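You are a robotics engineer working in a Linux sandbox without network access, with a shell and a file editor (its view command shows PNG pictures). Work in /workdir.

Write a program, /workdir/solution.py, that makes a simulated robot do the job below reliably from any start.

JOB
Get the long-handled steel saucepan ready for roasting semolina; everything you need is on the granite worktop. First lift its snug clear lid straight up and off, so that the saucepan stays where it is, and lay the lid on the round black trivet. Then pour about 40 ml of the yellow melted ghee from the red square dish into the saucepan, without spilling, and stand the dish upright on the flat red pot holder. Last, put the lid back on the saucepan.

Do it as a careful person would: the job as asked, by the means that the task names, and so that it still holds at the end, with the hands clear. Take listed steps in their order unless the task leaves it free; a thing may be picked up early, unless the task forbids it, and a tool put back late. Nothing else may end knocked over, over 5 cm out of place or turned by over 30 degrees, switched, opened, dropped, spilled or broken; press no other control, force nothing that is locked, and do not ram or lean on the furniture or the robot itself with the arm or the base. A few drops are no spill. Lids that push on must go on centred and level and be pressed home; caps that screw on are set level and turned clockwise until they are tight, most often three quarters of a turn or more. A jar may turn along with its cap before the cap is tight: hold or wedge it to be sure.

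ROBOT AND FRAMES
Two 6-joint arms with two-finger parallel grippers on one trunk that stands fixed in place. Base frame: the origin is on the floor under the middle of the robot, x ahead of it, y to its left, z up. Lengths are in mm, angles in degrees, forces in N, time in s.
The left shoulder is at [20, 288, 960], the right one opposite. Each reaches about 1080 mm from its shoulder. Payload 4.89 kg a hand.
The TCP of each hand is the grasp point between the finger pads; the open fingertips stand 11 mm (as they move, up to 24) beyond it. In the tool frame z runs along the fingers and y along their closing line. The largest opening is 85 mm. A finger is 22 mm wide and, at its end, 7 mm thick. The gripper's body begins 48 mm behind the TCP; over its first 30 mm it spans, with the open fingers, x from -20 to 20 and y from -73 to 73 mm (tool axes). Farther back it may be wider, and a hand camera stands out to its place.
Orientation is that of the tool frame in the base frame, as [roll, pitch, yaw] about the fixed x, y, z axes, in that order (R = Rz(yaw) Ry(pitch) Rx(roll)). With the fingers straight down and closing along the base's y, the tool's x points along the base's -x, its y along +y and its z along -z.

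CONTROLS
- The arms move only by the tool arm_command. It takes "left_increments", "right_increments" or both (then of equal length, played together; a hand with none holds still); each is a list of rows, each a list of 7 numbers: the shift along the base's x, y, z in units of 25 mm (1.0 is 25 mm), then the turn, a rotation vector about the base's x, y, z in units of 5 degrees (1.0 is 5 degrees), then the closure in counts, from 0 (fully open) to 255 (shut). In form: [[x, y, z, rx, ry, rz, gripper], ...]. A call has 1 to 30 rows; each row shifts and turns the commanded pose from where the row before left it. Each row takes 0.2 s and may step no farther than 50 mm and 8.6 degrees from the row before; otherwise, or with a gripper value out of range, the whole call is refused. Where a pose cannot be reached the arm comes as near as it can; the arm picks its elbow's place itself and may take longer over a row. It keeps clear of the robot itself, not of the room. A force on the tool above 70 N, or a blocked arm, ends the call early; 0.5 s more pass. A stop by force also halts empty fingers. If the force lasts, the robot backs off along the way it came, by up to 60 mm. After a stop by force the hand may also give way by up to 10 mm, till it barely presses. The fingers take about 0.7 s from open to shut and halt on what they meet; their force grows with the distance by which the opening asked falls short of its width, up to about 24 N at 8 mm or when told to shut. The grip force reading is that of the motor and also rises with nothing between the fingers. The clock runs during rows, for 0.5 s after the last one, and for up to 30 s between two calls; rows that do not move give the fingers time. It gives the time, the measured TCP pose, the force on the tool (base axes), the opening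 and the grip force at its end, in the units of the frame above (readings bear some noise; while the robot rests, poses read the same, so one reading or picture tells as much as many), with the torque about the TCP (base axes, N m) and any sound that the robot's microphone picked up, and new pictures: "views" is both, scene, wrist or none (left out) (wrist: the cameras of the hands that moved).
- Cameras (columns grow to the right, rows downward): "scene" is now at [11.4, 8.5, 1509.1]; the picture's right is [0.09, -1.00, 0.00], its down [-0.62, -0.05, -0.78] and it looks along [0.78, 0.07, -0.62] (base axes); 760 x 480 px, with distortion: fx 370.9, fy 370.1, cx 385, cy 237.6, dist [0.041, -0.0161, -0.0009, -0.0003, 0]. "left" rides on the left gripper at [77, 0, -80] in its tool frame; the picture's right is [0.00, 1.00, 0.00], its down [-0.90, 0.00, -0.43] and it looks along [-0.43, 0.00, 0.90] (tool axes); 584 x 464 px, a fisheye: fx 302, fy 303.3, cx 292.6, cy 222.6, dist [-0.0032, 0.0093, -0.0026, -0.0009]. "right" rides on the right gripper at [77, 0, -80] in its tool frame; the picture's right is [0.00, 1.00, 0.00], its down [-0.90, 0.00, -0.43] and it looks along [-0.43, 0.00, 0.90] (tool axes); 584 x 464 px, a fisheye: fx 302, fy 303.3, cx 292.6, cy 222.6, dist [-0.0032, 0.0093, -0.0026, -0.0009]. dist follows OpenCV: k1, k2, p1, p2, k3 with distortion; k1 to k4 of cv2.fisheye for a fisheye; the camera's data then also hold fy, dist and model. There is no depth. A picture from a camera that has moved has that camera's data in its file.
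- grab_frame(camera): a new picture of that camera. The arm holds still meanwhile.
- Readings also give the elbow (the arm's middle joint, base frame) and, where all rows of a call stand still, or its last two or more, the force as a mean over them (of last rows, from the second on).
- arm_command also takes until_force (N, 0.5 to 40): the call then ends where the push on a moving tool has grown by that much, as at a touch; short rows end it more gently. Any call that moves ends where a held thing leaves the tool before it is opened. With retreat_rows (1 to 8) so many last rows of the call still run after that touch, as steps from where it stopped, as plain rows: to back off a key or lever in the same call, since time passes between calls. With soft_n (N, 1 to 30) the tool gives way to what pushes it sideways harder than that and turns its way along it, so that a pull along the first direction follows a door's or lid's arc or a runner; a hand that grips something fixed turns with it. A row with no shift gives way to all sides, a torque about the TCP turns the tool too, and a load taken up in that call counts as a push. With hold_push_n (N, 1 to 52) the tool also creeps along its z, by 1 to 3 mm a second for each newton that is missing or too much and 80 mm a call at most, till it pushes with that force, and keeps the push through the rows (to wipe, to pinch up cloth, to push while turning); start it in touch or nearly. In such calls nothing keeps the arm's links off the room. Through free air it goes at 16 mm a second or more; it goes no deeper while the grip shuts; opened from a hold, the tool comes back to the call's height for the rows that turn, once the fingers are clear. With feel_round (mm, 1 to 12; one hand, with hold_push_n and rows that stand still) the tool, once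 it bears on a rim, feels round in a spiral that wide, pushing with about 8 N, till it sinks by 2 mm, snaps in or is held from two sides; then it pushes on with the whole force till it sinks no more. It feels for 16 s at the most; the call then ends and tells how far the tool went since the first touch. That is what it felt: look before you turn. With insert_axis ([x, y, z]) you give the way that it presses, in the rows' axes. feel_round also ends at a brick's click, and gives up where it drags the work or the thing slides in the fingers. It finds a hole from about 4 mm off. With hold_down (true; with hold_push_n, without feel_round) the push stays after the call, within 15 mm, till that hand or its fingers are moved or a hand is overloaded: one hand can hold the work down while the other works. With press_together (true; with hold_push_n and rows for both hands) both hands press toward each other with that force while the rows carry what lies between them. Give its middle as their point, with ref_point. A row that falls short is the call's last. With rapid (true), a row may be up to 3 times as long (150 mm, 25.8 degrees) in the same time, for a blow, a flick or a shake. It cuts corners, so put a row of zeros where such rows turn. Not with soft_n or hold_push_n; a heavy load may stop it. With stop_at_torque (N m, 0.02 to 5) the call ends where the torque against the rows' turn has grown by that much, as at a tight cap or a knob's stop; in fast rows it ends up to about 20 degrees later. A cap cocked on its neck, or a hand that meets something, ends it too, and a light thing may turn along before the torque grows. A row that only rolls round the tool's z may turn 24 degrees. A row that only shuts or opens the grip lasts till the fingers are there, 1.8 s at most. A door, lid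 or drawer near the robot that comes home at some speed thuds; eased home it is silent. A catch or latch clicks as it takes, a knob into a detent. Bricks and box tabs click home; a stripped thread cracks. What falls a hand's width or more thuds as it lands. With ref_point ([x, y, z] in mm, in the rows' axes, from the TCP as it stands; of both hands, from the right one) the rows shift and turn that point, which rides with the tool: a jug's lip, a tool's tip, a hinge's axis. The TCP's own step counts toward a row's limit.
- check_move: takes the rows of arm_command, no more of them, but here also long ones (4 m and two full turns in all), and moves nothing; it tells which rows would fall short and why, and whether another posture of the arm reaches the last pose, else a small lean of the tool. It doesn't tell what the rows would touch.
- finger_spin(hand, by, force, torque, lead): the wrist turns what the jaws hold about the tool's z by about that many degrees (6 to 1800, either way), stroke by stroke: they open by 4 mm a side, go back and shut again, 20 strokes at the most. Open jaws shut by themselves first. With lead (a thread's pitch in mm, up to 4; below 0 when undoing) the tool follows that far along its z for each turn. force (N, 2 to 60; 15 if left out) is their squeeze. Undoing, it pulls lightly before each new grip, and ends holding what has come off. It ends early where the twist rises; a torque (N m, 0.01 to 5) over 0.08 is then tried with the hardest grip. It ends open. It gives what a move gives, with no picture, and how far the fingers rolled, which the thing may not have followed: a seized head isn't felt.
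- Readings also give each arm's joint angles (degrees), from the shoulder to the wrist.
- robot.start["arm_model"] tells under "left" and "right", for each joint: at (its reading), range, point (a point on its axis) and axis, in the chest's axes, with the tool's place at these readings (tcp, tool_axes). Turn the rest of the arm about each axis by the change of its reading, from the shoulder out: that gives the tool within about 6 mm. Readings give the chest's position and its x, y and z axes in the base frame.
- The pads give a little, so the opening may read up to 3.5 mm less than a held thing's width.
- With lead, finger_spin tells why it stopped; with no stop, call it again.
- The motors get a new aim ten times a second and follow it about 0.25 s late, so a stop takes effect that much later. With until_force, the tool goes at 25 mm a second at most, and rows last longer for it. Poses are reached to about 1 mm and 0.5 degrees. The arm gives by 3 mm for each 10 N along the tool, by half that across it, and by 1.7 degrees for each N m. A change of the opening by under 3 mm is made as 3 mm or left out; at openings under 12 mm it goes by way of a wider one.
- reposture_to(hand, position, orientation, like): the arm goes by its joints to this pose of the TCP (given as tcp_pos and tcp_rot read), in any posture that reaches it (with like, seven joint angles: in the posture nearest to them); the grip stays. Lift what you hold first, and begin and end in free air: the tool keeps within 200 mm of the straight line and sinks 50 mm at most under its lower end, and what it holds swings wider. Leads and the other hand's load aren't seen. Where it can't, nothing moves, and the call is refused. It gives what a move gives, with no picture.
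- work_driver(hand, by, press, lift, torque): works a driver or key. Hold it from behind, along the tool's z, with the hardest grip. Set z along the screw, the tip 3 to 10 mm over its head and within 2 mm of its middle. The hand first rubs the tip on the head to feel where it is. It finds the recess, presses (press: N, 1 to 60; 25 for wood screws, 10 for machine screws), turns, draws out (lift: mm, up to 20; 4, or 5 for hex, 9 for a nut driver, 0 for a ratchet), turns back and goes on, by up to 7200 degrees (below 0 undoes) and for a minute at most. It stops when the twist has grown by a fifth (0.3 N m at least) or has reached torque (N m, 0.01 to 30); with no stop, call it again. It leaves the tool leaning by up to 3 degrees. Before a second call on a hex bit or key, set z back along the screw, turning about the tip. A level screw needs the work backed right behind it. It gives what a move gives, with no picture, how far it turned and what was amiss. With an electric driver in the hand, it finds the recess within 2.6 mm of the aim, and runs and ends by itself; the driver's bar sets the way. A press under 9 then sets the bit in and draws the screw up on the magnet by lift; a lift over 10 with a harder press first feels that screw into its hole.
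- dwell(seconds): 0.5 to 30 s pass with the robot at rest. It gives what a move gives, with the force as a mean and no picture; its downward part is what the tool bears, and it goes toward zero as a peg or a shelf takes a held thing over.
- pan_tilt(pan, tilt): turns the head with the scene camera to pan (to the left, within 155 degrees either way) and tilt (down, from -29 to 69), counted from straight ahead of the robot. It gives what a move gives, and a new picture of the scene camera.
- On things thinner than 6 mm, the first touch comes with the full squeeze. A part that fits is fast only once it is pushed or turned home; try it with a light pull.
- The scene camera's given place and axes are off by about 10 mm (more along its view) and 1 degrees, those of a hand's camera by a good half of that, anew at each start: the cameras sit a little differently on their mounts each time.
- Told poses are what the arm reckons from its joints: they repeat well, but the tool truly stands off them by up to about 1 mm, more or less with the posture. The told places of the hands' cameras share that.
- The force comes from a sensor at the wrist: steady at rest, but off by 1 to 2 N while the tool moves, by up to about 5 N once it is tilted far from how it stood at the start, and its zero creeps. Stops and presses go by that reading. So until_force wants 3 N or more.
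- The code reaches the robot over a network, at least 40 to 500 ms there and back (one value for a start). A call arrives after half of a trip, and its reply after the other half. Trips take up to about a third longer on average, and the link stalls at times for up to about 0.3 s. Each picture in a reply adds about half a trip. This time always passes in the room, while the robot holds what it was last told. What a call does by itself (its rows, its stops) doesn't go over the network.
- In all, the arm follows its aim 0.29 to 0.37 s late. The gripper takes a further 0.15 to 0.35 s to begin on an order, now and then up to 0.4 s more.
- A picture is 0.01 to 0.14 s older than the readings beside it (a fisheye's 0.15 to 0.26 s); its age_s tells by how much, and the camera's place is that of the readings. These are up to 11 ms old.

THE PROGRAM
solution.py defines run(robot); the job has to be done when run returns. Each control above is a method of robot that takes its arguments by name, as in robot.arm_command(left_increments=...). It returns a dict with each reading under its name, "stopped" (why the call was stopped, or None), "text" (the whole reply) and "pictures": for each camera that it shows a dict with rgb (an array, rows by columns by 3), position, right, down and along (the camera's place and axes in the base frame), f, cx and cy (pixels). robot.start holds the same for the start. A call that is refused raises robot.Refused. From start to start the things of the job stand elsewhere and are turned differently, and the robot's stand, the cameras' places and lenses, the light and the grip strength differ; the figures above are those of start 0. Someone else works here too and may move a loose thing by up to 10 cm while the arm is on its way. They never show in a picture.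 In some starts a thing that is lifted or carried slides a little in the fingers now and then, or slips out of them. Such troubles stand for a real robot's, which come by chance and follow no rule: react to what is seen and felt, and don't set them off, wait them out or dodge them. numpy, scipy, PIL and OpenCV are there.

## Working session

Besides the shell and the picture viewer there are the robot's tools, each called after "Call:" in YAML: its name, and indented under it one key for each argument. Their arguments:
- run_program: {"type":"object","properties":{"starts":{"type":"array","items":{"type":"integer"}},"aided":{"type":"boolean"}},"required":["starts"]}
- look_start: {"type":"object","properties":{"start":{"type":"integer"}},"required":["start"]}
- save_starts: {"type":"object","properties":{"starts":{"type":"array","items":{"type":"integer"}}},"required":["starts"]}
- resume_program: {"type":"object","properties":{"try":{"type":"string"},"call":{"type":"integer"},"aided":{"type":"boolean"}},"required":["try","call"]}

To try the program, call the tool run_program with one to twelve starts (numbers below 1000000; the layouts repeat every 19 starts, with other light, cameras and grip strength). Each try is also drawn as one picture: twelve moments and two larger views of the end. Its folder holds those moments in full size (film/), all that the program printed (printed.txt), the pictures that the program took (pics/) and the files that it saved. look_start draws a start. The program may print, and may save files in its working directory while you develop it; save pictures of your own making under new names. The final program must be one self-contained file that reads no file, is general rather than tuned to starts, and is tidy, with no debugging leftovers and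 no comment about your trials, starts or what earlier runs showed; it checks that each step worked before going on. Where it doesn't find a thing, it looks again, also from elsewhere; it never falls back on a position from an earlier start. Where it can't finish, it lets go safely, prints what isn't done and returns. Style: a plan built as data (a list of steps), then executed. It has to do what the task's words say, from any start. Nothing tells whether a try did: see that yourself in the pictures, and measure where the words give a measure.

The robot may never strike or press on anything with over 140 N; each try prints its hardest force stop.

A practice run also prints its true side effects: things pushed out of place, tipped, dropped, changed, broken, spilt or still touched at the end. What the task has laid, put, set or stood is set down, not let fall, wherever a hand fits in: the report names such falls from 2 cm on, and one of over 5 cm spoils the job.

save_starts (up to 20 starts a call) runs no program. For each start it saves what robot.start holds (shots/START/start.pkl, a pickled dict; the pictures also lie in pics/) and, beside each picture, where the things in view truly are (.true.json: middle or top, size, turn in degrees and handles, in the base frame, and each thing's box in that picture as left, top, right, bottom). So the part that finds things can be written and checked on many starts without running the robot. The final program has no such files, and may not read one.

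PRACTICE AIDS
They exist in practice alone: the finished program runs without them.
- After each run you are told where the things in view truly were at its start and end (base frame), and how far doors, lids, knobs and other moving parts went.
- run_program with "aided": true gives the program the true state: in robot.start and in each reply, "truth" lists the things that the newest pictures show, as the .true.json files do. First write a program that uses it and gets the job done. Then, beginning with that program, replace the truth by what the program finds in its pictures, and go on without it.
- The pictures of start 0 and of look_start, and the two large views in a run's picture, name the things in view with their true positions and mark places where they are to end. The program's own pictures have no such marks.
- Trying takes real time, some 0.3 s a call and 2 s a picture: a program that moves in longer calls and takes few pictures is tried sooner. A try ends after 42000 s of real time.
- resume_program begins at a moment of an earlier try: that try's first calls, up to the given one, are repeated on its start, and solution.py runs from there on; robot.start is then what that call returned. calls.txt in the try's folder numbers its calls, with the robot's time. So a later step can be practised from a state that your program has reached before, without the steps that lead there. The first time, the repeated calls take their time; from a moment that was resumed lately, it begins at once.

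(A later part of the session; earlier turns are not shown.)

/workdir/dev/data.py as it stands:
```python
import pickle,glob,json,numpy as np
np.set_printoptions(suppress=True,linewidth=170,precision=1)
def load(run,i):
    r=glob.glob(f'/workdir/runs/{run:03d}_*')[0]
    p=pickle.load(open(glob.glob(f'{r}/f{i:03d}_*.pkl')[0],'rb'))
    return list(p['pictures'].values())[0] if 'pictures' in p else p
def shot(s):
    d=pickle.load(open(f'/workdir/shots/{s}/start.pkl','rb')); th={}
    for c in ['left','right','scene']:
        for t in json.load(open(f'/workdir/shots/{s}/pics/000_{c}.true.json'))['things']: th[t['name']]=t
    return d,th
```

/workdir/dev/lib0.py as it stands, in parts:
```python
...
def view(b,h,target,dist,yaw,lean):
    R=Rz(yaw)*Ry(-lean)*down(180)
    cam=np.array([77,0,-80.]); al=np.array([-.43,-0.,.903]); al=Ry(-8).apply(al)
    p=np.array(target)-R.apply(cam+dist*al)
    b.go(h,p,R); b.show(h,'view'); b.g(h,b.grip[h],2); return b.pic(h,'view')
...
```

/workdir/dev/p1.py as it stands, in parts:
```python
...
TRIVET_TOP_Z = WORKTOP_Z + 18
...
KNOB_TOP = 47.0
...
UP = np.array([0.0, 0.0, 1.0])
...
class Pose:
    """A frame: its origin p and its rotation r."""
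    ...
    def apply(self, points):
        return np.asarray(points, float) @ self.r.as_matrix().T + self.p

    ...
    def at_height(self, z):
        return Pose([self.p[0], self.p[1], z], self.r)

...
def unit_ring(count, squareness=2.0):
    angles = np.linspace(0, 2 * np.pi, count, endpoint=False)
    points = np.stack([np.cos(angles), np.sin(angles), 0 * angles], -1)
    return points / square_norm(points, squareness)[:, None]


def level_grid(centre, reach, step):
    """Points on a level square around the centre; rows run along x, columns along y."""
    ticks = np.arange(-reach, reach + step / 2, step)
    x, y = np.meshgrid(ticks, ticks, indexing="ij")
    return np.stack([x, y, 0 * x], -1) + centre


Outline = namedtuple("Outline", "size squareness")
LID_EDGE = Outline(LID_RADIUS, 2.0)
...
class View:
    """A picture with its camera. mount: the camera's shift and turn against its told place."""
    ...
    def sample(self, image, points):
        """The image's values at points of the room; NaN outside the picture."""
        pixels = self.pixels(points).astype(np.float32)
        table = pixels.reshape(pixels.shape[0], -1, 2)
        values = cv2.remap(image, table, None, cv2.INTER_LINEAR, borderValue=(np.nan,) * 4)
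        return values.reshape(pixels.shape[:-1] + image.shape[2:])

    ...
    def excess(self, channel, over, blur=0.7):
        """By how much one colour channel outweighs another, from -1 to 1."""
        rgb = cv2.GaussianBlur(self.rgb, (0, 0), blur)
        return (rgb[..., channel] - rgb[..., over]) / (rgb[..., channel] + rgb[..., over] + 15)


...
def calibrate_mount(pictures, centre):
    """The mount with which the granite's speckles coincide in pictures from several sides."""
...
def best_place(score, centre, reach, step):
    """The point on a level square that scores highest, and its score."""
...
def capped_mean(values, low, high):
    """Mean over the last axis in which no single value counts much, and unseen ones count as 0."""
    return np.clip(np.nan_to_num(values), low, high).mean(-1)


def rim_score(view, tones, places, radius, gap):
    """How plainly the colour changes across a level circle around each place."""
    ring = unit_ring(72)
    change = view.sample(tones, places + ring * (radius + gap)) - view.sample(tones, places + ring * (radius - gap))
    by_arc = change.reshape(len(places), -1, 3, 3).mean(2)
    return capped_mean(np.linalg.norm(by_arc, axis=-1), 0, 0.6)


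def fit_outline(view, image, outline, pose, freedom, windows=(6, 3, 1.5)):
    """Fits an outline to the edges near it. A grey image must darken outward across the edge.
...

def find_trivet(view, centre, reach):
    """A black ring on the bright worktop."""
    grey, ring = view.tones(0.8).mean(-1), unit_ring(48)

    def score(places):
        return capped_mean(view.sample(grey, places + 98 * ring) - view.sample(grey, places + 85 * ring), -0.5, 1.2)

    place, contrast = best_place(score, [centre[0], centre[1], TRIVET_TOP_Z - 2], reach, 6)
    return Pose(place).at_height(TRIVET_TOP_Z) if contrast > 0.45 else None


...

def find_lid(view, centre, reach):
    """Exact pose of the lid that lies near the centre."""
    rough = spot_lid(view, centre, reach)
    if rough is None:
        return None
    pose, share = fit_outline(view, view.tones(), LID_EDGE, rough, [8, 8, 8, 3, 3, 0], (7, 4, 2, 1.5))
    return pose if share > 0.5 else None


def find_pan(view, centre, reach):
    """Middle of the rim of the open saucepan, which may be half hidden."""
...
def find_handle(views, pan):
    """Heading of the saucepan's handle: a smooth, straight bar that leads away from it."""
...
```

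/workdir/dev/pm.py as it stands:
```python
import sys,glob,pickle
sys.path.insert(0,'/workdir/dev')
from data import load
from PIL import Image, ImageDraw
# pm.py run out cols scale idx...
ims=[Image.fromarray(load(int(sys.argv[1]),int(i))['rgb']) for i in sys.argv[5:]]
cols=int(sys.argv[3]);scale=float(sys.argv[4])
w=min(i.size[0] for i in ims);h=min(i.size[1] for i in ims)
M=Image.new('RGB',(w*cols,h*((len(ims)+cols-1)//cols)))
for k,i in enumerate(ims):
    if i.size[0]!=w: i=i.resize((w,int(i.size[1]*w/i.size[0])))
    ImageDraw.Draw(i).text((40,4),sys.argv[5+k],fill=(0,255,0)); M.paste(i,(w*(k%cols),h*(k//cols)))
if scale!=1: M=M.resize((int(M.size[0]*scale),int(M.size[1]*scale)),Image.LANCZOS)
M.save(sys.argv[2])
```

```bash
cd /workdir; cat > t3.py <<'E'
import sys,time; sys.path.insert(0,'dev')
from p1 import *
from data import *
def steel_score(view):
    tones=view.tones(); grey=tones.mean(-1)
    cool=cv2.GaussianBlur(tones[...,2]-tones[...,0]+0.25*grey,(0,0),1.5)
    pattern=abs(grey-cv2.GaussianBlur(grey,(0,0),2))
    ring=unit_ring(36); disc=ring*np.resize([20,55,40,55],36)[:,None]
    return lambda places: 2*capped_mean(view.sample(cool,places+disc)-view.sample(cool,places+110*ring),-.15,.15)-4*capped_mean(view.sample(pattern,places+disc)-.07,-.1,.08)
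def lid_score(view):
    tones, ring = view.tones(0.8), unit_ring(36)
    grey = tones.mean(-1); st=steel_score(view)
    soft = cv2.GaussianBlur(grey,(0,0),1.5)
    knob = np.vstack([7 * unit_ring(4), 15 * unit_ring(8)]) + (KNOB_TOP - 3) * UP
    def score(places):
        around = view.sample(soft, places + 102 * ring)
        band = view.sample(grey, places + 86 * ring + UP)
        glass = view.sample(grey, places + 72 * ring + 6 * UP)
        kn = np.median(np.nan_to_num(view.sample(grey, places + knob), nan=9),-1, keepdims=True)
        return capped_mean(band - glass, -0.6, 0.4)+capped_mean(around - glass, -0.6, 0.4)+capped_mean(band - kn, -0.3, 0.3)+st(places)
    return score
def triv_score(view):
    grey, ring = view.tones(0.6).mean(-1), unit_ring(48); st=steel_score(view)
    def score(places):
        edge = view.sample(grey, places + 86 * ring)
        return capped_mean(view.sample(grey, places + 100 * ring) - edge, -0.8, 0.8)-st(places)
    return score
def two(score,z,t):
    P=level_grid([700,0,z],750,7).reshape(-1,3)
    S=np.concatenate([score(P[i:i+2000,None]) for i in range(0,len(P),2000)])
    near=np.hypot(*(P[:,:2]-t[:2]).T)<70
    k=np.where(near,-9,S).argmax()
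    return round(float(S[near].max()),2),round(float(S[k]),2),P[k,:2]
for s in range(19):
    d,th=shot(s); v=View(d['pictures']['scene']); t0=time.time()
    print(s,two(lid_score(v),997,np.array(th['saucepan lid']['centre'])),two(triv_score(v),916,np.array(th['trivet']['centre'])),round(time.time()-t0,1))
E
python3 t3.py
```

```text
0 (1.08, 0.8, array([503., 475.])) (1.05, 0.59, array([1182., -337.])) 1.2
1 (1.01, 0.71, array([1413., -512.])) (0.95, 0.62, array([ 923., -694.])) 1.2
2 (0.99, 0.66, array([1168., -428.])) (1.05, 0.7, array([1175., -344.])) 1.2
3 (1.07, 0.73, array([671., 489.])) (0.99, 0.74, array([1287., -743.])) 1.3
4 (1.1, 0.71, array([489., 377.])) (1.14, 0.66, array([1154., -274.])) 1.3
5 (1.05, 0.81, array([1301., -652.])) (1.06, 0.64, array([1119., -596.])) 1.3
6 (0.9, 0.79, array([503., 356.])) (0.94, 0.65, array([1231., -694.])) 1.3
7 (0.98, 0.71, array([1105.,  587.])) (1.16, 0.71, array([1287., -708.])) 1.3
8 (0.97, 0.68, array([1322., -659.])) (1.18, 0.55, array([ 909., -687.])) 1.3
9 (1.0, 0.8, array([496., 244.])) (1.12, 0.55, array([762.,  69.])) 1.2
10 (1.11, 0.78, array([489.,  -8.])) (1.01, 0.7, array([1140., -729.])) 1.2
11 (0.99, 0.77, array([1301., -631.])) (1.11, 0.7, array([1238., -673.])) 1.3
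12 (0.99, 0.71, array([1049., -190.])) (1.02, 0.69, array([1336., -617.])) 1.5
13 (1.05, 0.78, array([531., 524.])) (1.06, 0.65, array([1112.,  342.])) 1.5
14 (0.74, 0.7, array([209., 398.])) (1.01, 0.68, array([594., 349.])) 1.5
15 (1.0, 0.69, array([1350., -729.])) (1.14, 0.65, array([1238., -701.])) 1.5
16 (1.03, 0.72, array([1091., -561.])) (1.25, 0.61, array([ 874., -680.])) 1.5
17 (1.12, 0.7, array([1448., -575.])) (1.04, 0.68, array([1301., -673.])) 1.5
18 (0.99, 0.68, array([1231., -449.])) (1.1, 0.66, array([1196., -288.])) 1.6
```

```bash
cd /workdir; python3 - <<'E'
import re
s=open('dev/p1.py').read()
a=s.index('def find_trivet'); b=s.index('def find_lid')
s=s[:a]+'''def steel_score(view):
    """Scores places by how much cooler in colour and smoother than the granite their middle is."""
    tones, ring = view.tones(), unit_ring(36)
    grey = tones.mean(-1)
    cool = cv2.GaussianBlur(tones[..., 2] - tones[..., 0] + 0.25 * grey, (0, 0), 1.5)
    pattern = abs(grey - cv2.GaussianBlur(grey, (0, 0), 2))
    disc = ring * np.resize([20, 55, 40, 55], 36)[:, None]

    def score(places):
        cooler = view.sample(cool, places + disc) - view.sample(cool, places + 110 * ring)
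        rougher = view.sample(pattern, places + disc) - 0.07
        return 2 * capped_mean(cooler, -0.15, 0.15) - 4 * capped_mean(rougher, -0.1, 0.08)

    return score


def find_trivet(view, centre, reach):
    """A black ring with bars on the bright worktop."""
    grey, ring, steel = view.tones(0.6).mean(-1), unit_ring(48), steel_score(view)

    def score(places):
        darker = view.sample(grey, places + 98 * ring) - view.sample(grey, places + 86 * ring)
        return capped_mean(darker, -0.8, 0.8) - steel(places)

    place, total = best_place(score, [centre[0], centre[1], TRIVET_TOP_Z - 2], reach, 6)
    return Pose(place).at_height(TRIVET_TOP_Z) if total > 0.6 else None


def spot_lid(view, centre, reach, on_pan=True):
    """Rough place of a level lid at the centre's height: a steel ring around dark glass and a darker knob."""
    grey, ring, steel = view.tones(0.8).mean(-1), unit_ring(36), steel_score(view)
    knob = np.vstack([7 * unit_ring(4), 15 * unit_ring(8)]) + (KNOB_TOP - 3) * UP

    def score(places):
        around, band, glass = (view.sample(grey, places + radius * ring + height * UP)
                               for radius, height in ((102, 0), (86, 1), (72, 6)))
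        knob_tone = np.median(np.nan_to_num(view.sample(grey, places + knob), nan=9), -1, keepdims=True)
        return (capped_mean(band - glass, -0.6, 0.4) + capped_mean(around - glass, -0.6, 0.4)
                + capped_mean(band - knob_tone, -0.3, 0.3) + (steel(places) if on_pan else 0))

    place, total = best_place(score, centre, reach, 6)
    return Pose(place) if total > 0.5 else None


'''+s[b:]
s=s.replace('''    """Points on a level square around the centre; rows run along x, columns along y."""
    ticks = np.arange(-reach, reach + step / 2, step)
    x, y = np.meshgrid(ticks, ticks, indexing="ij")
''','''    """Points on a level rectangle around the centre; rows run along x, columns along y."""
    x, y = np.meshgrid(*(np.arange(-r, r + step / 2, step) for r in np.broadcast_to(reach, 2)), indexing="ij")
''')
s=s.replace('rough = spot_lid(view, centre, reach)\n    if rough is None','rough = spot_lid(view, centre, reach, on_pan=False)\n    if rough is None')
open('dev/p1.py','w').write(s)
E
cat > t5.py <<'E'
import sys,time; sys.path.insert(0,'dev')
from p1 import *
from data import *
import p1
np.set_printoptions(precision=2)
print(pickle.load(open('m0.pkl','rb')))
t0=time.time(); mL=calibrate_mount([load(3,i) for i in range(5)],[650,100]); print(mL,time.time()-t0)
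t0=time.time(); print(calibrate_mount([load(3,i) for i in (0,2,4)],[650,100]),time.time()-t0)
t0=time.time(); mR=calibrate_mount([load(3,i) for i in range(5,14)],[577,-387]); print(mR,time.time()-t0)
t0=time.time(); m7=calibrate_mount([load(6,i) for i in range(3)],[t['centre'] for t in load(6,0)['truth'] if 'dish' in t['name']][0]); print(m7,time.time()-t0)
pickle.dump((mL,mR,m7),open('m1.pkl','wb'))
def sh(p): return None if p is None else (p.p.round(1),round(p.tilt,1))
for r,i in [(3,0),(3,1),(3,2),(3,3),(3,4),(2,1),(2,5),(2,6),(2,7)]:
    pic=load(r,i); v=View(pic,mL); t0=time.time()
    print(r,i,np.round(pic['position']),sh(find_lid(v,np.array([670,120,997.]),130)),round(time.time()-t0,2),find_handle([v],Pose([650,100,997])),round(time.time()-t0,2))
v=View(load(2,13),mL); print(sh(find_lid(v,np.array([600,500,929.]),130)))
v=View(load(2,12),mL); print(sh(find_trivet(v,np.array([600,500,929.]),130)))
for i in (9,11,14):
    v=View(load(2,i),mL); t0=time.time(); print(i,sh(find_pan(v,np.array([670,120,929.]),130)),time.time()-t0)
E
python3 t5.py; python3 dev/pm.py 6 v.png 3 0.9 3 4 6 9 14 20 31 36 50
```

```text
(array([ 6.75,  1.91, -1.1 ,  0.13,  0.85,  0.1 ]), array([ 2.1 ,  0.03,  9.57, -0.65,  0.01, -0.27]))
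[ 6.8   1.88 -1.08  0.13  0.85  0.1 ] 2.7072224617004395
[ 6.47  1.82 -0.54  0.12  0.86  0.1 ] 0.8876121044158936
[ 2.24  0.4  10.02 -0.61 -0.01 -0.25] 8.21889591217041
[ 6.01  2.66  9.23  0.19  0.95 -0.43] 0.9240508079528809
3 0 [ 573.  100. 1321.] (array([649.8,  98.9, 996.4]), 0.9) 0.09 -91.0 0.1
3 1 [ 630.  156. 1253.] (array([658.9, 104.3, 983.9]), 12.9) 0.14 -91.0 0.16
3 2 [ 610.   54. 1253.] (array([657.3, 101.9, 993.1]), 6.8) 0.1 -91.0 0.12
3 3 [ 531.  142. 1193.] (array([653.6, 101.9, 986.7]), 3.4) 0.13 -85.0 0.15
3 4 [ 477.  164. 1137.] None 0.1 -92.0 0.12
2 1 [ 573.  100. 1260.] (array([649.9, 100. , 996.1]), 0.9) 0.07 -91.0 0.09
2 5 [ 573.  100. 1170.] (array([649.6,  89.2, 984.8]), 8.4) 0.1 -92.0 0.12
2 6 [ 572.  100. 1116.] (array([656.7,  95.6, 985.3]), 2.2) 0.12 -50.0 0.13
2 7 [ 572.   99. 1122.] None 0.12 -54.0 0.14
None
(array([584., 544., 918.]), 0.0)
9 (array([654.8,  94.8, 995. ]), 0.0) 0.10776972770690918
11 (array([650.5,  99.5, 995. ]), 0.0) 0.1278526782989502
14 (array([648.8,  98.9, 995. ]), 0.0) 0.09715938568115234
```

View /workdir/v.png

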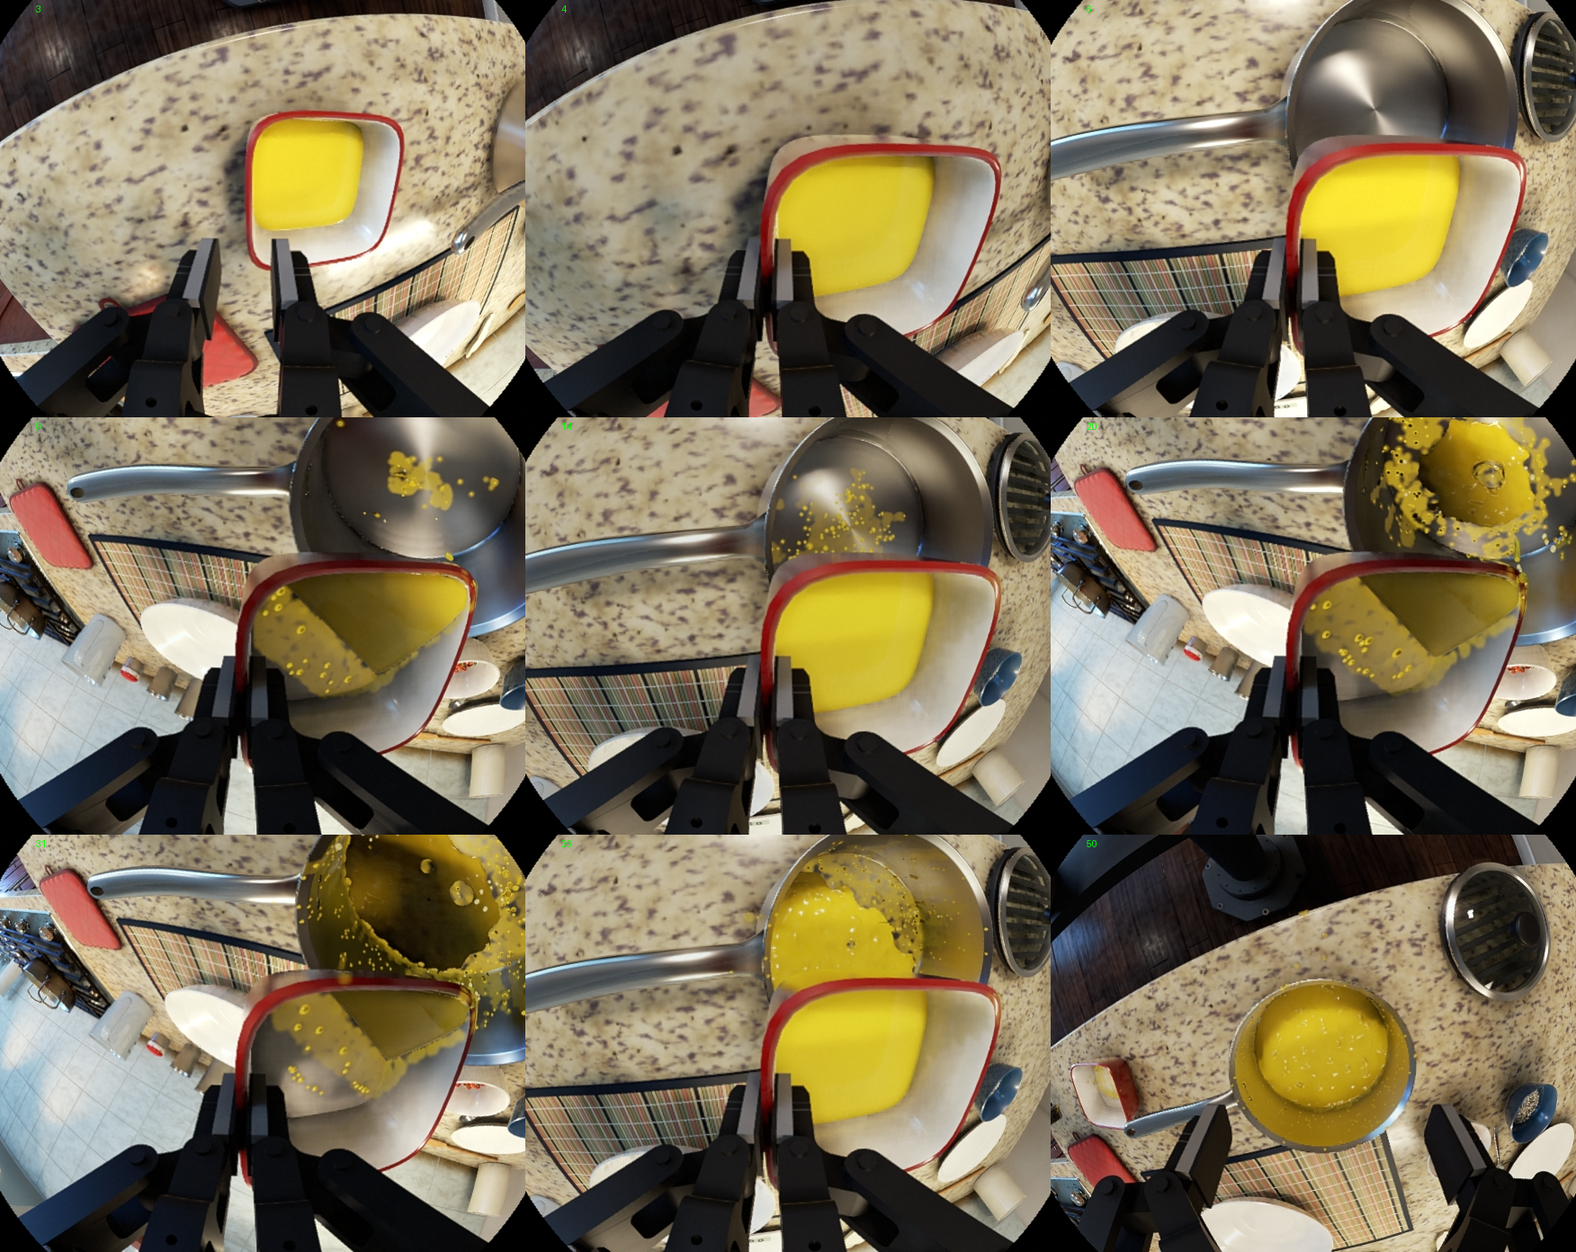

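```bash
cd /workdir; cat > t6.py <<'E'
import sys,time; sys.path.insert(0,'dev')
from p1 import *
from data import *
from PIL import Image
mL,mR,m7=pickle.load(open('m1.pkl','rb'))
ims=[]
rr=np.arange(70,102,.25)
for r,i,c in [(3,0,0),(3,1,0),(3,2,0),(3,3,0),(3,4,0),(2,1,0),(2,5,0),(2,6,0),(2,7,0),(2,12,1),(2,13,[583,544,929]),(2,14,0),(2,11,0)]:
    pic=load(r,i); v=View(pic,mL)
    if c==0: c=[650,100,997]
    if c==1:
        c=np.array(pic['position'])+[77.5,0.5,-80-45]
    P=np.array(c,float)+unit_ring(720)*rr[:,None,None]
    im=np.nan_to_num(v.sample(v.rgb,P)); im=(255*(im/255)**.7).astype(np.uint8)
    for k in (82,90): im[int((k-70)*4),::12]=(255,0,0)
    ims.append(im)
ims.append(ims[0]*0)
Image.fromarray(np.hstack([np.vstack(ims[:7]),np.vstack(ims[7:])])).save('v.png')
E
python3 t6.py
```

```text
(no output)
```

View /workdir/v.png

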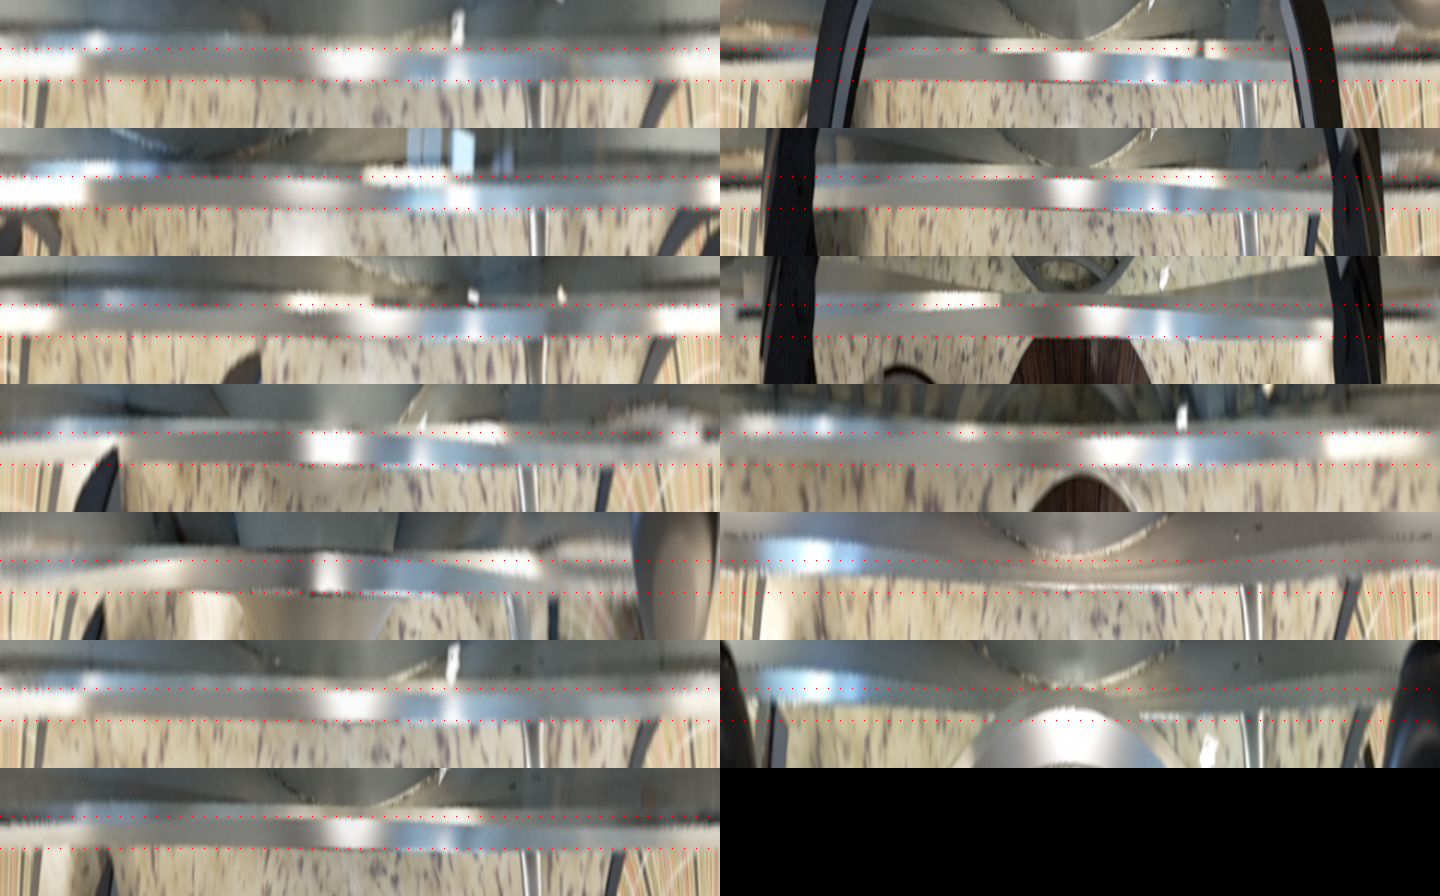

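```bash
cd /workdir; cat > t5.py <<'E'
import sys,time; sys.path.insert(0,'dev')
from p1 import *
from data import *
import p1
np.set_printoptions(precision=2)
mL,mR,m7=pickle.load(open('m1.pkl','rb'))
def sh(p): return None if p is None else (p.p.round(1),p.r.as_rotvec(degrees=True).round(1))
def ring(view,centre,reach,radius):
    warm=view.excess(0,2); R=unit_ring(72)
    return best_place(lambda P: capped_mean(view.sample(warm,P+R*(radius+2.5))-view.sample(warm,P+R*(radius-2.5)),-.1,.12),centre,reach,3)
def coolim(v): return 4*v.excess(2,0,.5)
for r,i,z in [(3,0,997),(3,1,997),(3,2,997),(3,3,997),(3,4,997),(2,1,997),(2,5,997),(2,6,997),(2,7,997),(2,13,929)]:
    pic=load(r,i); v=View(pic,mL); t0=time.time()
    c=np.array([670,120,z]) if z>990 else np.array([600,500,z])
    a=spot_lid(v,c,130,False); b,sc=ring(v,c,130,90)
    f,share=fit_outline(v,coolim(v),LID_EDGE,Pose(b),[4,4,6,3,3,0],(3,2,1.5))
    print(r,i,np.round(pic['position']),a and a.p,b,round(sc,3),sh(f),round(share,2),round(time.time()-t0,2))
for r,i in [(2,7),(2,9),(2,11),(2,12)]:
    pic=load(r,i); v=View(pic,mL); c=np.array(pic['position'])+[77,0,-80-45]
    for off,rv in [((0,0,0),(0,0,0)),((5,0,-3),(0,6,0)),((-4,0,-5),(0,-8,0))]:
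        f,share=fit_outline(v,coolim(v),LID_EDGE,Pose(c+off,Rotation.from_rotvec(rv,degrees=True)),[8,3,8,3,10,0],(10,6,3,2,1.5))
        print(r,i,f.p-c,sh(f)[1],round(share,2))
for r,i,m in [(2,9,mL),(2,11,mL),(2,14,mL),(6,6,m7),(6,14,m7),(6,25,m7),(6,36,m7),(6,47,m7)]:
    pic=load(r,i); v=View(pic,m); c=np.array([650,100,996.]) if r==2 else np.array([*shot(7)[1]['saucepan lid']['centre'][:2],996])
    b,sc=ring(v,c+[20,-30,0],130,89)
    f,share=fit_outline(v,coolim(v),Outline(89,2),Pose(b),[4,4,4,0,0,0],(3,2,1.5))
    f2,share=fit_outline(v,coolim(v),Outline(89,2),Pose(b),[4,4,0,0,0,0],(3,2,1.5))
    print(r,i,b-c,round(sc,3),f.p-c,f2.p-c,round(share,2))
E
python3 t5.py
```

```text
3 0 [ 573.  100. 1321.] [649.5  95.  997. ] [649.5   98.75 997.  ] 0.101 (array([649. ,  97.2, 995.2]), array([ 4.5, -2.3,  0. ])) 0.81 0.18
3 1 [ 630.  156. 1253.] [652.5 101.  997. ] [650.25  99.5  997.  ] 0.092 (array([650.8,  98.1, 998.7]), array([2.7, 2.4, 0. ])) 0.76 0.17
3 2 [ 610.   54. 1253.] [652.5  98.  997. ] [649.5   98.75 997.  ] 0.099 (array([648.4,  98.8, 994.6]), array([ 0.7, -2.7,  0. ])) 0.79 0.16
3 3 [ 531.  142. 1193.] [646.5 104.  997. ] [649.5  99.5 997. ] 0.098 (array([649.3,  98.9, 996.8]), array([ 0.7, -0.5,  0. ])) 0.83 0.17
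3 4 [ 477.  164. 1137.] [639. 104. 997.] [648.75  98.75 997.  ] 0.075 (array([649.5,  99.6, 997.1]), array([-0.3, -0.1,  0. ])) 0.57 0.19
2 1 [ 573.  100. 1260.] [651. 101. 997.] [648.75  98.75 997.  ] 0.101 (array([649.1,  98.4, 994.8]), array([ 1.5, -1.8,  0. ])) 0.82 0.16
2 5 [ 573.  100. 1170.] [649.5  95.  997. ] [650.25  99.5  997.  ] 0.103 (array([649.5,  98.5, 996.6]), array([ 0.8, -0.7,  0. ])) 0.88 0.15
2 6 [ 572.  100. 1116.] [654.   96.5 997. ] [649.5  98.  997. ] 0.09 (array([649.5,  99.1, 997.3]), array([ 0.5, -0.2,  0. ])) 0.85 0.16
2 7 [ 572.   99. 1122.] [651.   96.5 997. ] [649.5  98.  997. ] 0.084 (array([649.8,  98.6, 997.5]), array([ 0.5, -0.1,  0. ])) 0.85 0.17
2 13 [ 504.  544. 1200.] [579.5 544.  929. ] [581. 544. 929.] 0.107 (array([580.4, 544. , 928.4]), array([ 0.8, -1.8,  0. ])) 0.82 0.18
2 7 [ 1.12 -0.19 -0.58] [-0.3  2.8  0. ] 0.6
2 7 [ 1.12 -0.32 -0.55] [-0.1  2.9  0. ] 0.61
2 7 [ 0.67 -0.67  0.57] [ 0.5 -0.1  0. ] 0.85
2 9 [ 0.53 -0.81  0.45] [ 0.7 -0.1  0. ] 0.75
2 9 [ 0.94 -0.64 -2.98] [ 0.7  5.9 -0. ] 0.5
2 9 [ 0.54 -0.81  0.46] [ 0.7 -0.1  0.1] 0.75
2 11 [ 0.99 -0.59 -0.48] [0.4 3.  0. ] 0.64
2 11 [ 1.   -0.58 -0.48] [ 0.4  3.  -0. ] 0.64
2 11 [ 0.99 -0.58 -0.49] [0.4 3.  0. ] 0.64
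2 12 [ 0.46 -0.2  -0.6 ] [0.4 2.6 0. ] 0.6
2 12 [ 0.4   0.39 -2.44] [-0.5  4.9  0. ] 0.56
2 12 [ 0.45 -0.2  -0.61] [0.4 2.5 0. ] 0.6
2 9 [-5.75 -0.25  0.  ] 0.04 [-4.08 -0.58 -1.85] [-4.14  0.68  0.  ] 0.26
2 11 [-2.75 -1.    0.  ] 0.057 [-0.06 -1.02 -3.83] [-2.65 -0.15  0.  ] 0.28
2 14 [-2. -1.  0.] 0.082 [-0.87 -1.54 -2.34] [-1.08 -2.36  0.  ] 0.53
6 6 [ 126.25 -142.      0.  ] 0.024 [ 126.08 -144.57    0.98] [ 126.45 -144.51    0.  ] 0.11
6 14 [ 149.5  -130.75    0.  ] 0.032 [ 154.48 -131.65   -4.4 ] [ 151.35 -127.83    0.  ] 0.14
6 25 [ 149.5 -130.     0. ] 0.029 [ 153.05 -129.94   -3.41] [ 151.43 -129.16    0.  ] 0.12
6 36 [85.75 29.75  0.  ] 0.029 [85.86 29.72 -1.57] [84.89 27.51  0.  ] 0.19
6 47 [84.25 29.    0.  ] 0.033 [84.49 28.13 -0.78] [84.46 27.48  0.  ] 0.11
```

```bash
cd /workdir; python3 dev/pm.py 5 v.png 3 0.9 4 5 7 33 47 59; cat > t5.py <<'E'
import sys,time; sys.path.insert(0,'dev')
from p1 import *
from data import *
import p1
np.set_printoptions(precision=2)
mL,mR,m7=pickle.load(open('m1.pkl','rb'))
def ringscore(view,radius,a,b,gap=2.5):
    warm=view.excess(0,2); R=unit_ring(72); T=view.tones(.8)
    return lambda P: a*8*capped_mean(view.sample(warm,P+R*(radius+gap))-view.sample(warm,P+R*(radius-gap)),-.06,.12)+b*rim_score(view,T,P,radius,gap)
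for r,i,m in [(2,9,mL),(2,11,mL),(2,14,mL),(5,4,mL),(5,5,mL),(5,7,mL),(5,33,mL),(5,47,mL),(6,6,m7),(6,14,m7),(6,25,m7),(6,36,m7),(6,47,m7),(6,50,np.zeros(6))]:
    pic=load(r,i); v=View(pic,m); c=np.array([650,100,995.]) if r<6 else np.array([*shot(7)[1]['saucepan lid']['centre'][:2],995])
    print(r,i,np.round(pic['position']),end=' ')
    for a,b in [(1,0),(0,1),(1,1),(1,2)]:
        p,sc=best_place(ringscore(v,89,a,b),c+[20,-30,0],130,3)
        print((p-c)[:2].round(0),round(sc,2),end=' | ')
    f,share=fit_outline(v,v.tones(),Outline(89,2),Pose(p),[4,4,0,0,0,0],(2,1.5))
    print(f.p-c,round(share,2))
E
python3 t5.py
```

```text
2 9 [ 573.   99. 1150.] [-6. -0.] 0.34 | [ 5. -4.] 0.44 | [-5. -1.] 0.7 | [-5. -1.] 1.08 | [-3.77 -0.24  0.  ] 0.38
2 11 [ 573.   99. 1230.] [-3. -1.] 0.48 | [-0. -0.] 0.48 | [-1. -1.] 0.93 | [-1. -1.] 1.4 | [-1.01 -1.53  0.  ] 0.35
2 14 [ 573.  100. 1200.] [-2. -1.] 0.66 | [-2. -1.] 0.48 | [-2. -1.] 1.13 | [-2. -1.] 1.61 | [-0.99 -1.67  0.  ] 0.38
5 4 [ 599.  288. 1182.] [-2. -1.] 0.57 | [-0. -0.] 0.48 | [-1. -0.] 1.04 | [-1. -0.] 1.51 | [0.69 0.14 0.  ] 0.39
5 5 [ 501.  420. 1151.] [-2.  4.] 0.53 | [-0.  1.] 0.48 | [-2.  4.] 0.94 | [-1.  2.] 1.4 | [-1.38 -1.07  0.  ] 0.32
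5 7 [ 501.  420. 1151.] [-2.  4.] 0.53 | [-0.  1.] 0.48 | [-2.  4.] 0.95 | [-1.  2.] 1.38 | [-2.11 -0.12  0.  ] 0.31
5 33 [ 500.  420. 1151.] [-4.  6.] 0.25 | [0. 0.] 0.45 | [-4.  6.] 0.65 | [-3.  6.] 1.07 | [-3.19  7.95  0.  ] 0.36
5 47 [ 500.  420. 1151.] [-4.  6.] 0.25 | [0. 0.] 0.46 | [-3.  6.] 0.67 | [-3.  6.] 1.09 | [-3.05  7.81  0.  ] 0.32
6 6 [ 568.  -10. 1138.] [ 150. -130.] 0.27 | [92. 30.] 0.37 | [ 150. -135.] 0.51 | [90. 30.] 0.84 | [90.22 29.13  0.  ] 0.14
6 14 [ 568.  -12. 1139.] [ 150. -131.] 0.27 | [96. 30.] 0.36 | [ 150. -131.] 0.54 | [ 150. -136.] 0.81 | [ 150.62 -135.57    0.  ] 0.18
6 25 [ 568.  -10. 1139.] [ 150. -130.] 0.25 | [95. 30.] 0.35 | [84. 29.] 0.49 | [86. 27.] 0.83 | [87.81 28.14  0.  ] 0.18
6 36 [ 568.  -11. 1138.] [ 150. -130.] 0.24 | [92. 30.] 0.36 | [88. 31.] 0.54 | [92. 30.] 0.87 | [93.04 28.54  0.  ] 0.18
6 47 [ 567.  -12. 1139.] [84. 30.] 0.29 | [93. 30.] 0.38 | [90. 31.] 0.57 | [93. 30.] 0.92 | [93.9  27.97  0.  ] 0.18
6 50 [ 506.  133. 1229.] [ -99. -111.] 0.22 | [13.  9.] 0.5 | [ -74. -141.] 0.48 | [13.  6.] 0.95 | [12.49  7.64  0.  ] 0.36
```

View /workdir/v.png

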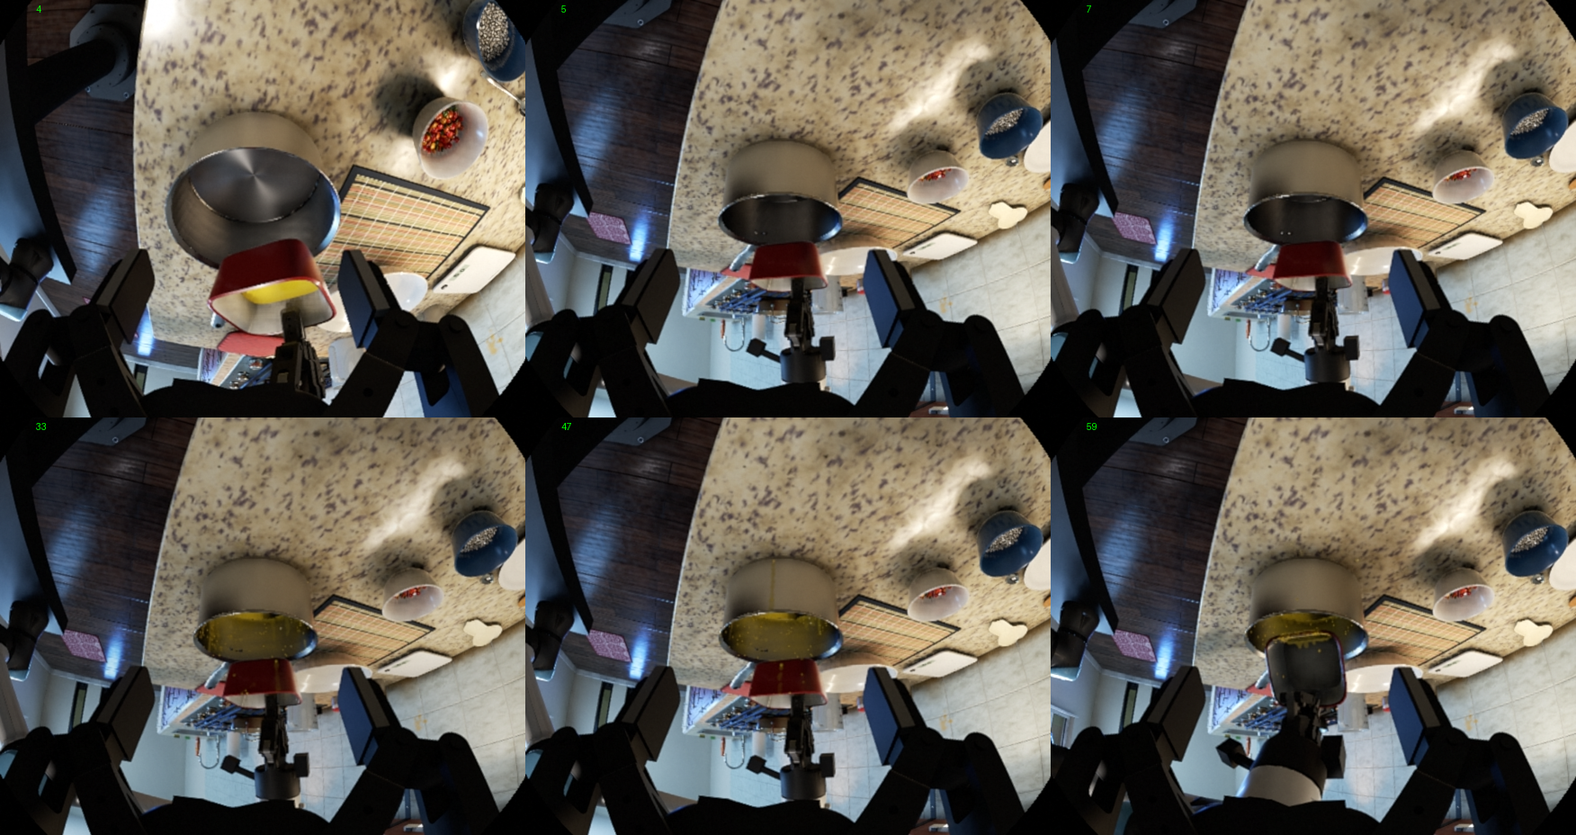

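```bash
cd /workdir; cat > t5.py <<'E'
import sys,time; sys.path.insert(0,'dev')
from p1 import *
from data import *
from scipy.optimize import minimize
np.set_printoptions(precision=1)
mL,mR,m7=pickle.load(open('m1.pkl','rb'))
def sh(p): return None if p is None else (p.p.round(1),p.r.as_rotvec(degrees=True).round(1))
R=unit_ring(216)
def feat(v):
    t=v.tones(); return t+2*(t-t.mean(-1,keepdims=True))
def lidscore(v,T,pose,gap,w=0.5):
    P=np.array([R*(90+gap),R*(90-gap),R*(82+gap)+3*UP,R*(82-gap)+3*UP])
    s=v.sample(T,pose.apply(P)).reshape(4,-1,3,3).mean(2)
    o=np.nan_to_num(np.linalg.norm(s[0]-s[1],axis=-1)); i=np.nan_to_num(np.linalg.norm(s[2]-s[3],axis=-1))
    return np.mean(o/(o+.3)+w*i/(i+.3))
def polish(v,pose,free,gaps=(3,1.5,.7)):
    T=feat(v); free=np.array(free,float); k=free>0
    for gap in gaps:
        def mk(x):
            b=np.zeros(6); b[k]=x
            return pose@Pose(b[:3],Rotation.from_rotvec(b[3:],degrees=True))
        n=k.sum()
        r=minimize(lambda x:-lidscore(v,T,mk(x),gap),np.zeros(n),method='Nelder-Mead',options=dict(initial_simplex=np.vstack([np.zeros(n),np.diag(free[k])*gap]),xatol=.05,fatol=1e-3))
        pose=mk(r.x)
    return pose,-r.fun
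for r,i,z in [(3,0,997),(3,1,997),(3,2,997),(3,3,997),(3,4,997),(2,1,997),(2,5,997),(2,6,997),(2,7,997),(2,13,929)]:
    pic=load(r,i); v=View(pic,mL); t0=time.time()
    c=np.array([670,120,z]) if z>990 else np.array([600,500,z])
    a=spot_lid(v,c,130,False); T=feat(v)
    b,sc=best_place(lambda P: rim_score(v,T,P,90,1.5)+.5*rim_score(v,T,P+3*UP,82,1.5),a.p,16,1.5)
    f2,s2=polish(v,Pose(b),[1,1,0,0,0,0],(1.5,.7))
    f,s=polish(v,f2,[1,1,1,1,1,0],(1.5,.7))
    print(r,i,np.round(pic['position']),b,f2.p,round(s2,2),sh(f),round(s,2),round(time.time()-t0,2))
for r,i in [(2,7),(2,9),(2,11),(2,12)]:
    pic=load(r,i); v=View(pic,mL); c=np.array(pic['position'])+[77,0,-80-45]
    for off,rv in [((0,0,0),(0,0,0)),((3,0,-3),(0,4,0)),((-4,0,-5),(0,-8,0))]:
        t0=time.time()
        f,s=polish(v,Pose(c+off,Rotation.from_rotvec(rv,degrees=True)),[1,1,1,1,1,0])
        print(r,i,f.p-c,sh(f)[1],round(s,2),round(time.time()-t0,2))
E
python3 t5.py
```

```text
3 0 [ 573.  100. 1321.] [649.2  99.2 997. ] [649.5  99.4 997. ] 0.74 (array([649.7,  99.2, 996.8]), array([ 0.5,  0.4, -0. ])) 0.75 0.12
3 1 [ 630.  156. 1253.] [648.9  99.2 997. ] [649.3  99.6 997. ] 0.87 (array([649.3,  99.3, 998.1]), array([1., 0., 0.])) 0.88 0.11
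3 2 [ 610.   54. 1253.] [649.2  99.6 997. ] [649.3  99.4 997. ] 0.84 (array([649.3,  99.5, 996.6]), array([-0. , -0.1, -0. ])) 0.85 0.11
3 3 [ 531.  142. 1193.] [649.6  99.6 997. ] [649.5  99.4 997. ] 0.8 (array([649.4,  99.3, 997.4]), array([0.2, 0.2, 0. ])) 0.81 0.11
3 4 [ 477.  164. 1137.] [649.6  99.2 997. ] [649.4  99.3 997. ] 0.71 (array([649.2,  99.7, 997.3]), array([-0.3,  0.1, -0. ])) 0.72 0.1
2 1 [ 573.  100. 1260.] [649.2  99.6 997. ] [649.3  99.4 997. ] 0.77 (array([649.5,  99.3, 996.8]), array([ 0.1,  0.4, -0. ])) 0.77 0.1
2 5 [ 573.  100. 1170.] [650.   99.6 997. ] [649.6  99.3 997. ] 0.87 (array([649.6,  99.3, 997.2]), array([ 0. , -0.1, -0. ])) 0.87 0.1
2 6 [ 572.  100. 1116.] [650.4  99.6 997. ] [649.5  99.8 997. ] 0.82 (array([649.7, 100.2, 997.6]), array([-0.4,  0.3,  0. ])) 0.83 0.11
2 7 [ 572.   99. 1122.] [650.4  99.2 997. ] [649.6  99.3 997. ] 0.83 (array([649.7,  99.3, 997.6]), array([ 0. ,  0.2, -0. ])) 0.85 0.1
2 13 [ 504.  544. 1200.] [580.8 544.5 929. ] [581.5 544.5 929. ] 0.77 (array([581.6, 544.4, 928.9]), array([0.1, 0.1, 0. ])) 0.77 0.11
2 7 [ 1.  -0.4  0.9] [0.5 2.4 0. ] 0.81 0.07
2 7 [ 1.1 -0.4  0.9] [ 0.4  2.4 -0. ] 0.81 0.06
2 7 [ 0.3  2.7 -3.7] [-0. -3. -0.] 0.78 0.08
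2 9 [ 0.6  0.2 -1.1] [-0.4  4.  -0. ] 0.75 0.08
2 9 [ 0.7  0.2 -0.9] [-0.4  4.1  0. ] 0.75 0.07
2 9 [ 0.5 -2.3 -1.4] [4.1 2.4 0.5] 0.74 0.1
2 11 [ 0.9 -0.4  0.8] [0.2 2.5 0. ] 0.82 0.09
2 11 [ 0.9 -0.4  0.8] [ 0.3  2.5 -0. ] 0.82 0.06
2 11 [-0.1  2.7 -4.2] [-0.1 -3.4  0.1] 0.72 0.1
2 12 [0.7 0.1 0.6] [0.  2.2 0. ] 0.79 0.08
2 12 [0.8 0.1 0.7] [-0.   2.3 -0. ] 0.79 0.07
2 12 [-0.8 -1.8 -4.3] [-1.3 -3.2 -0. ] 0.71 0.06
```

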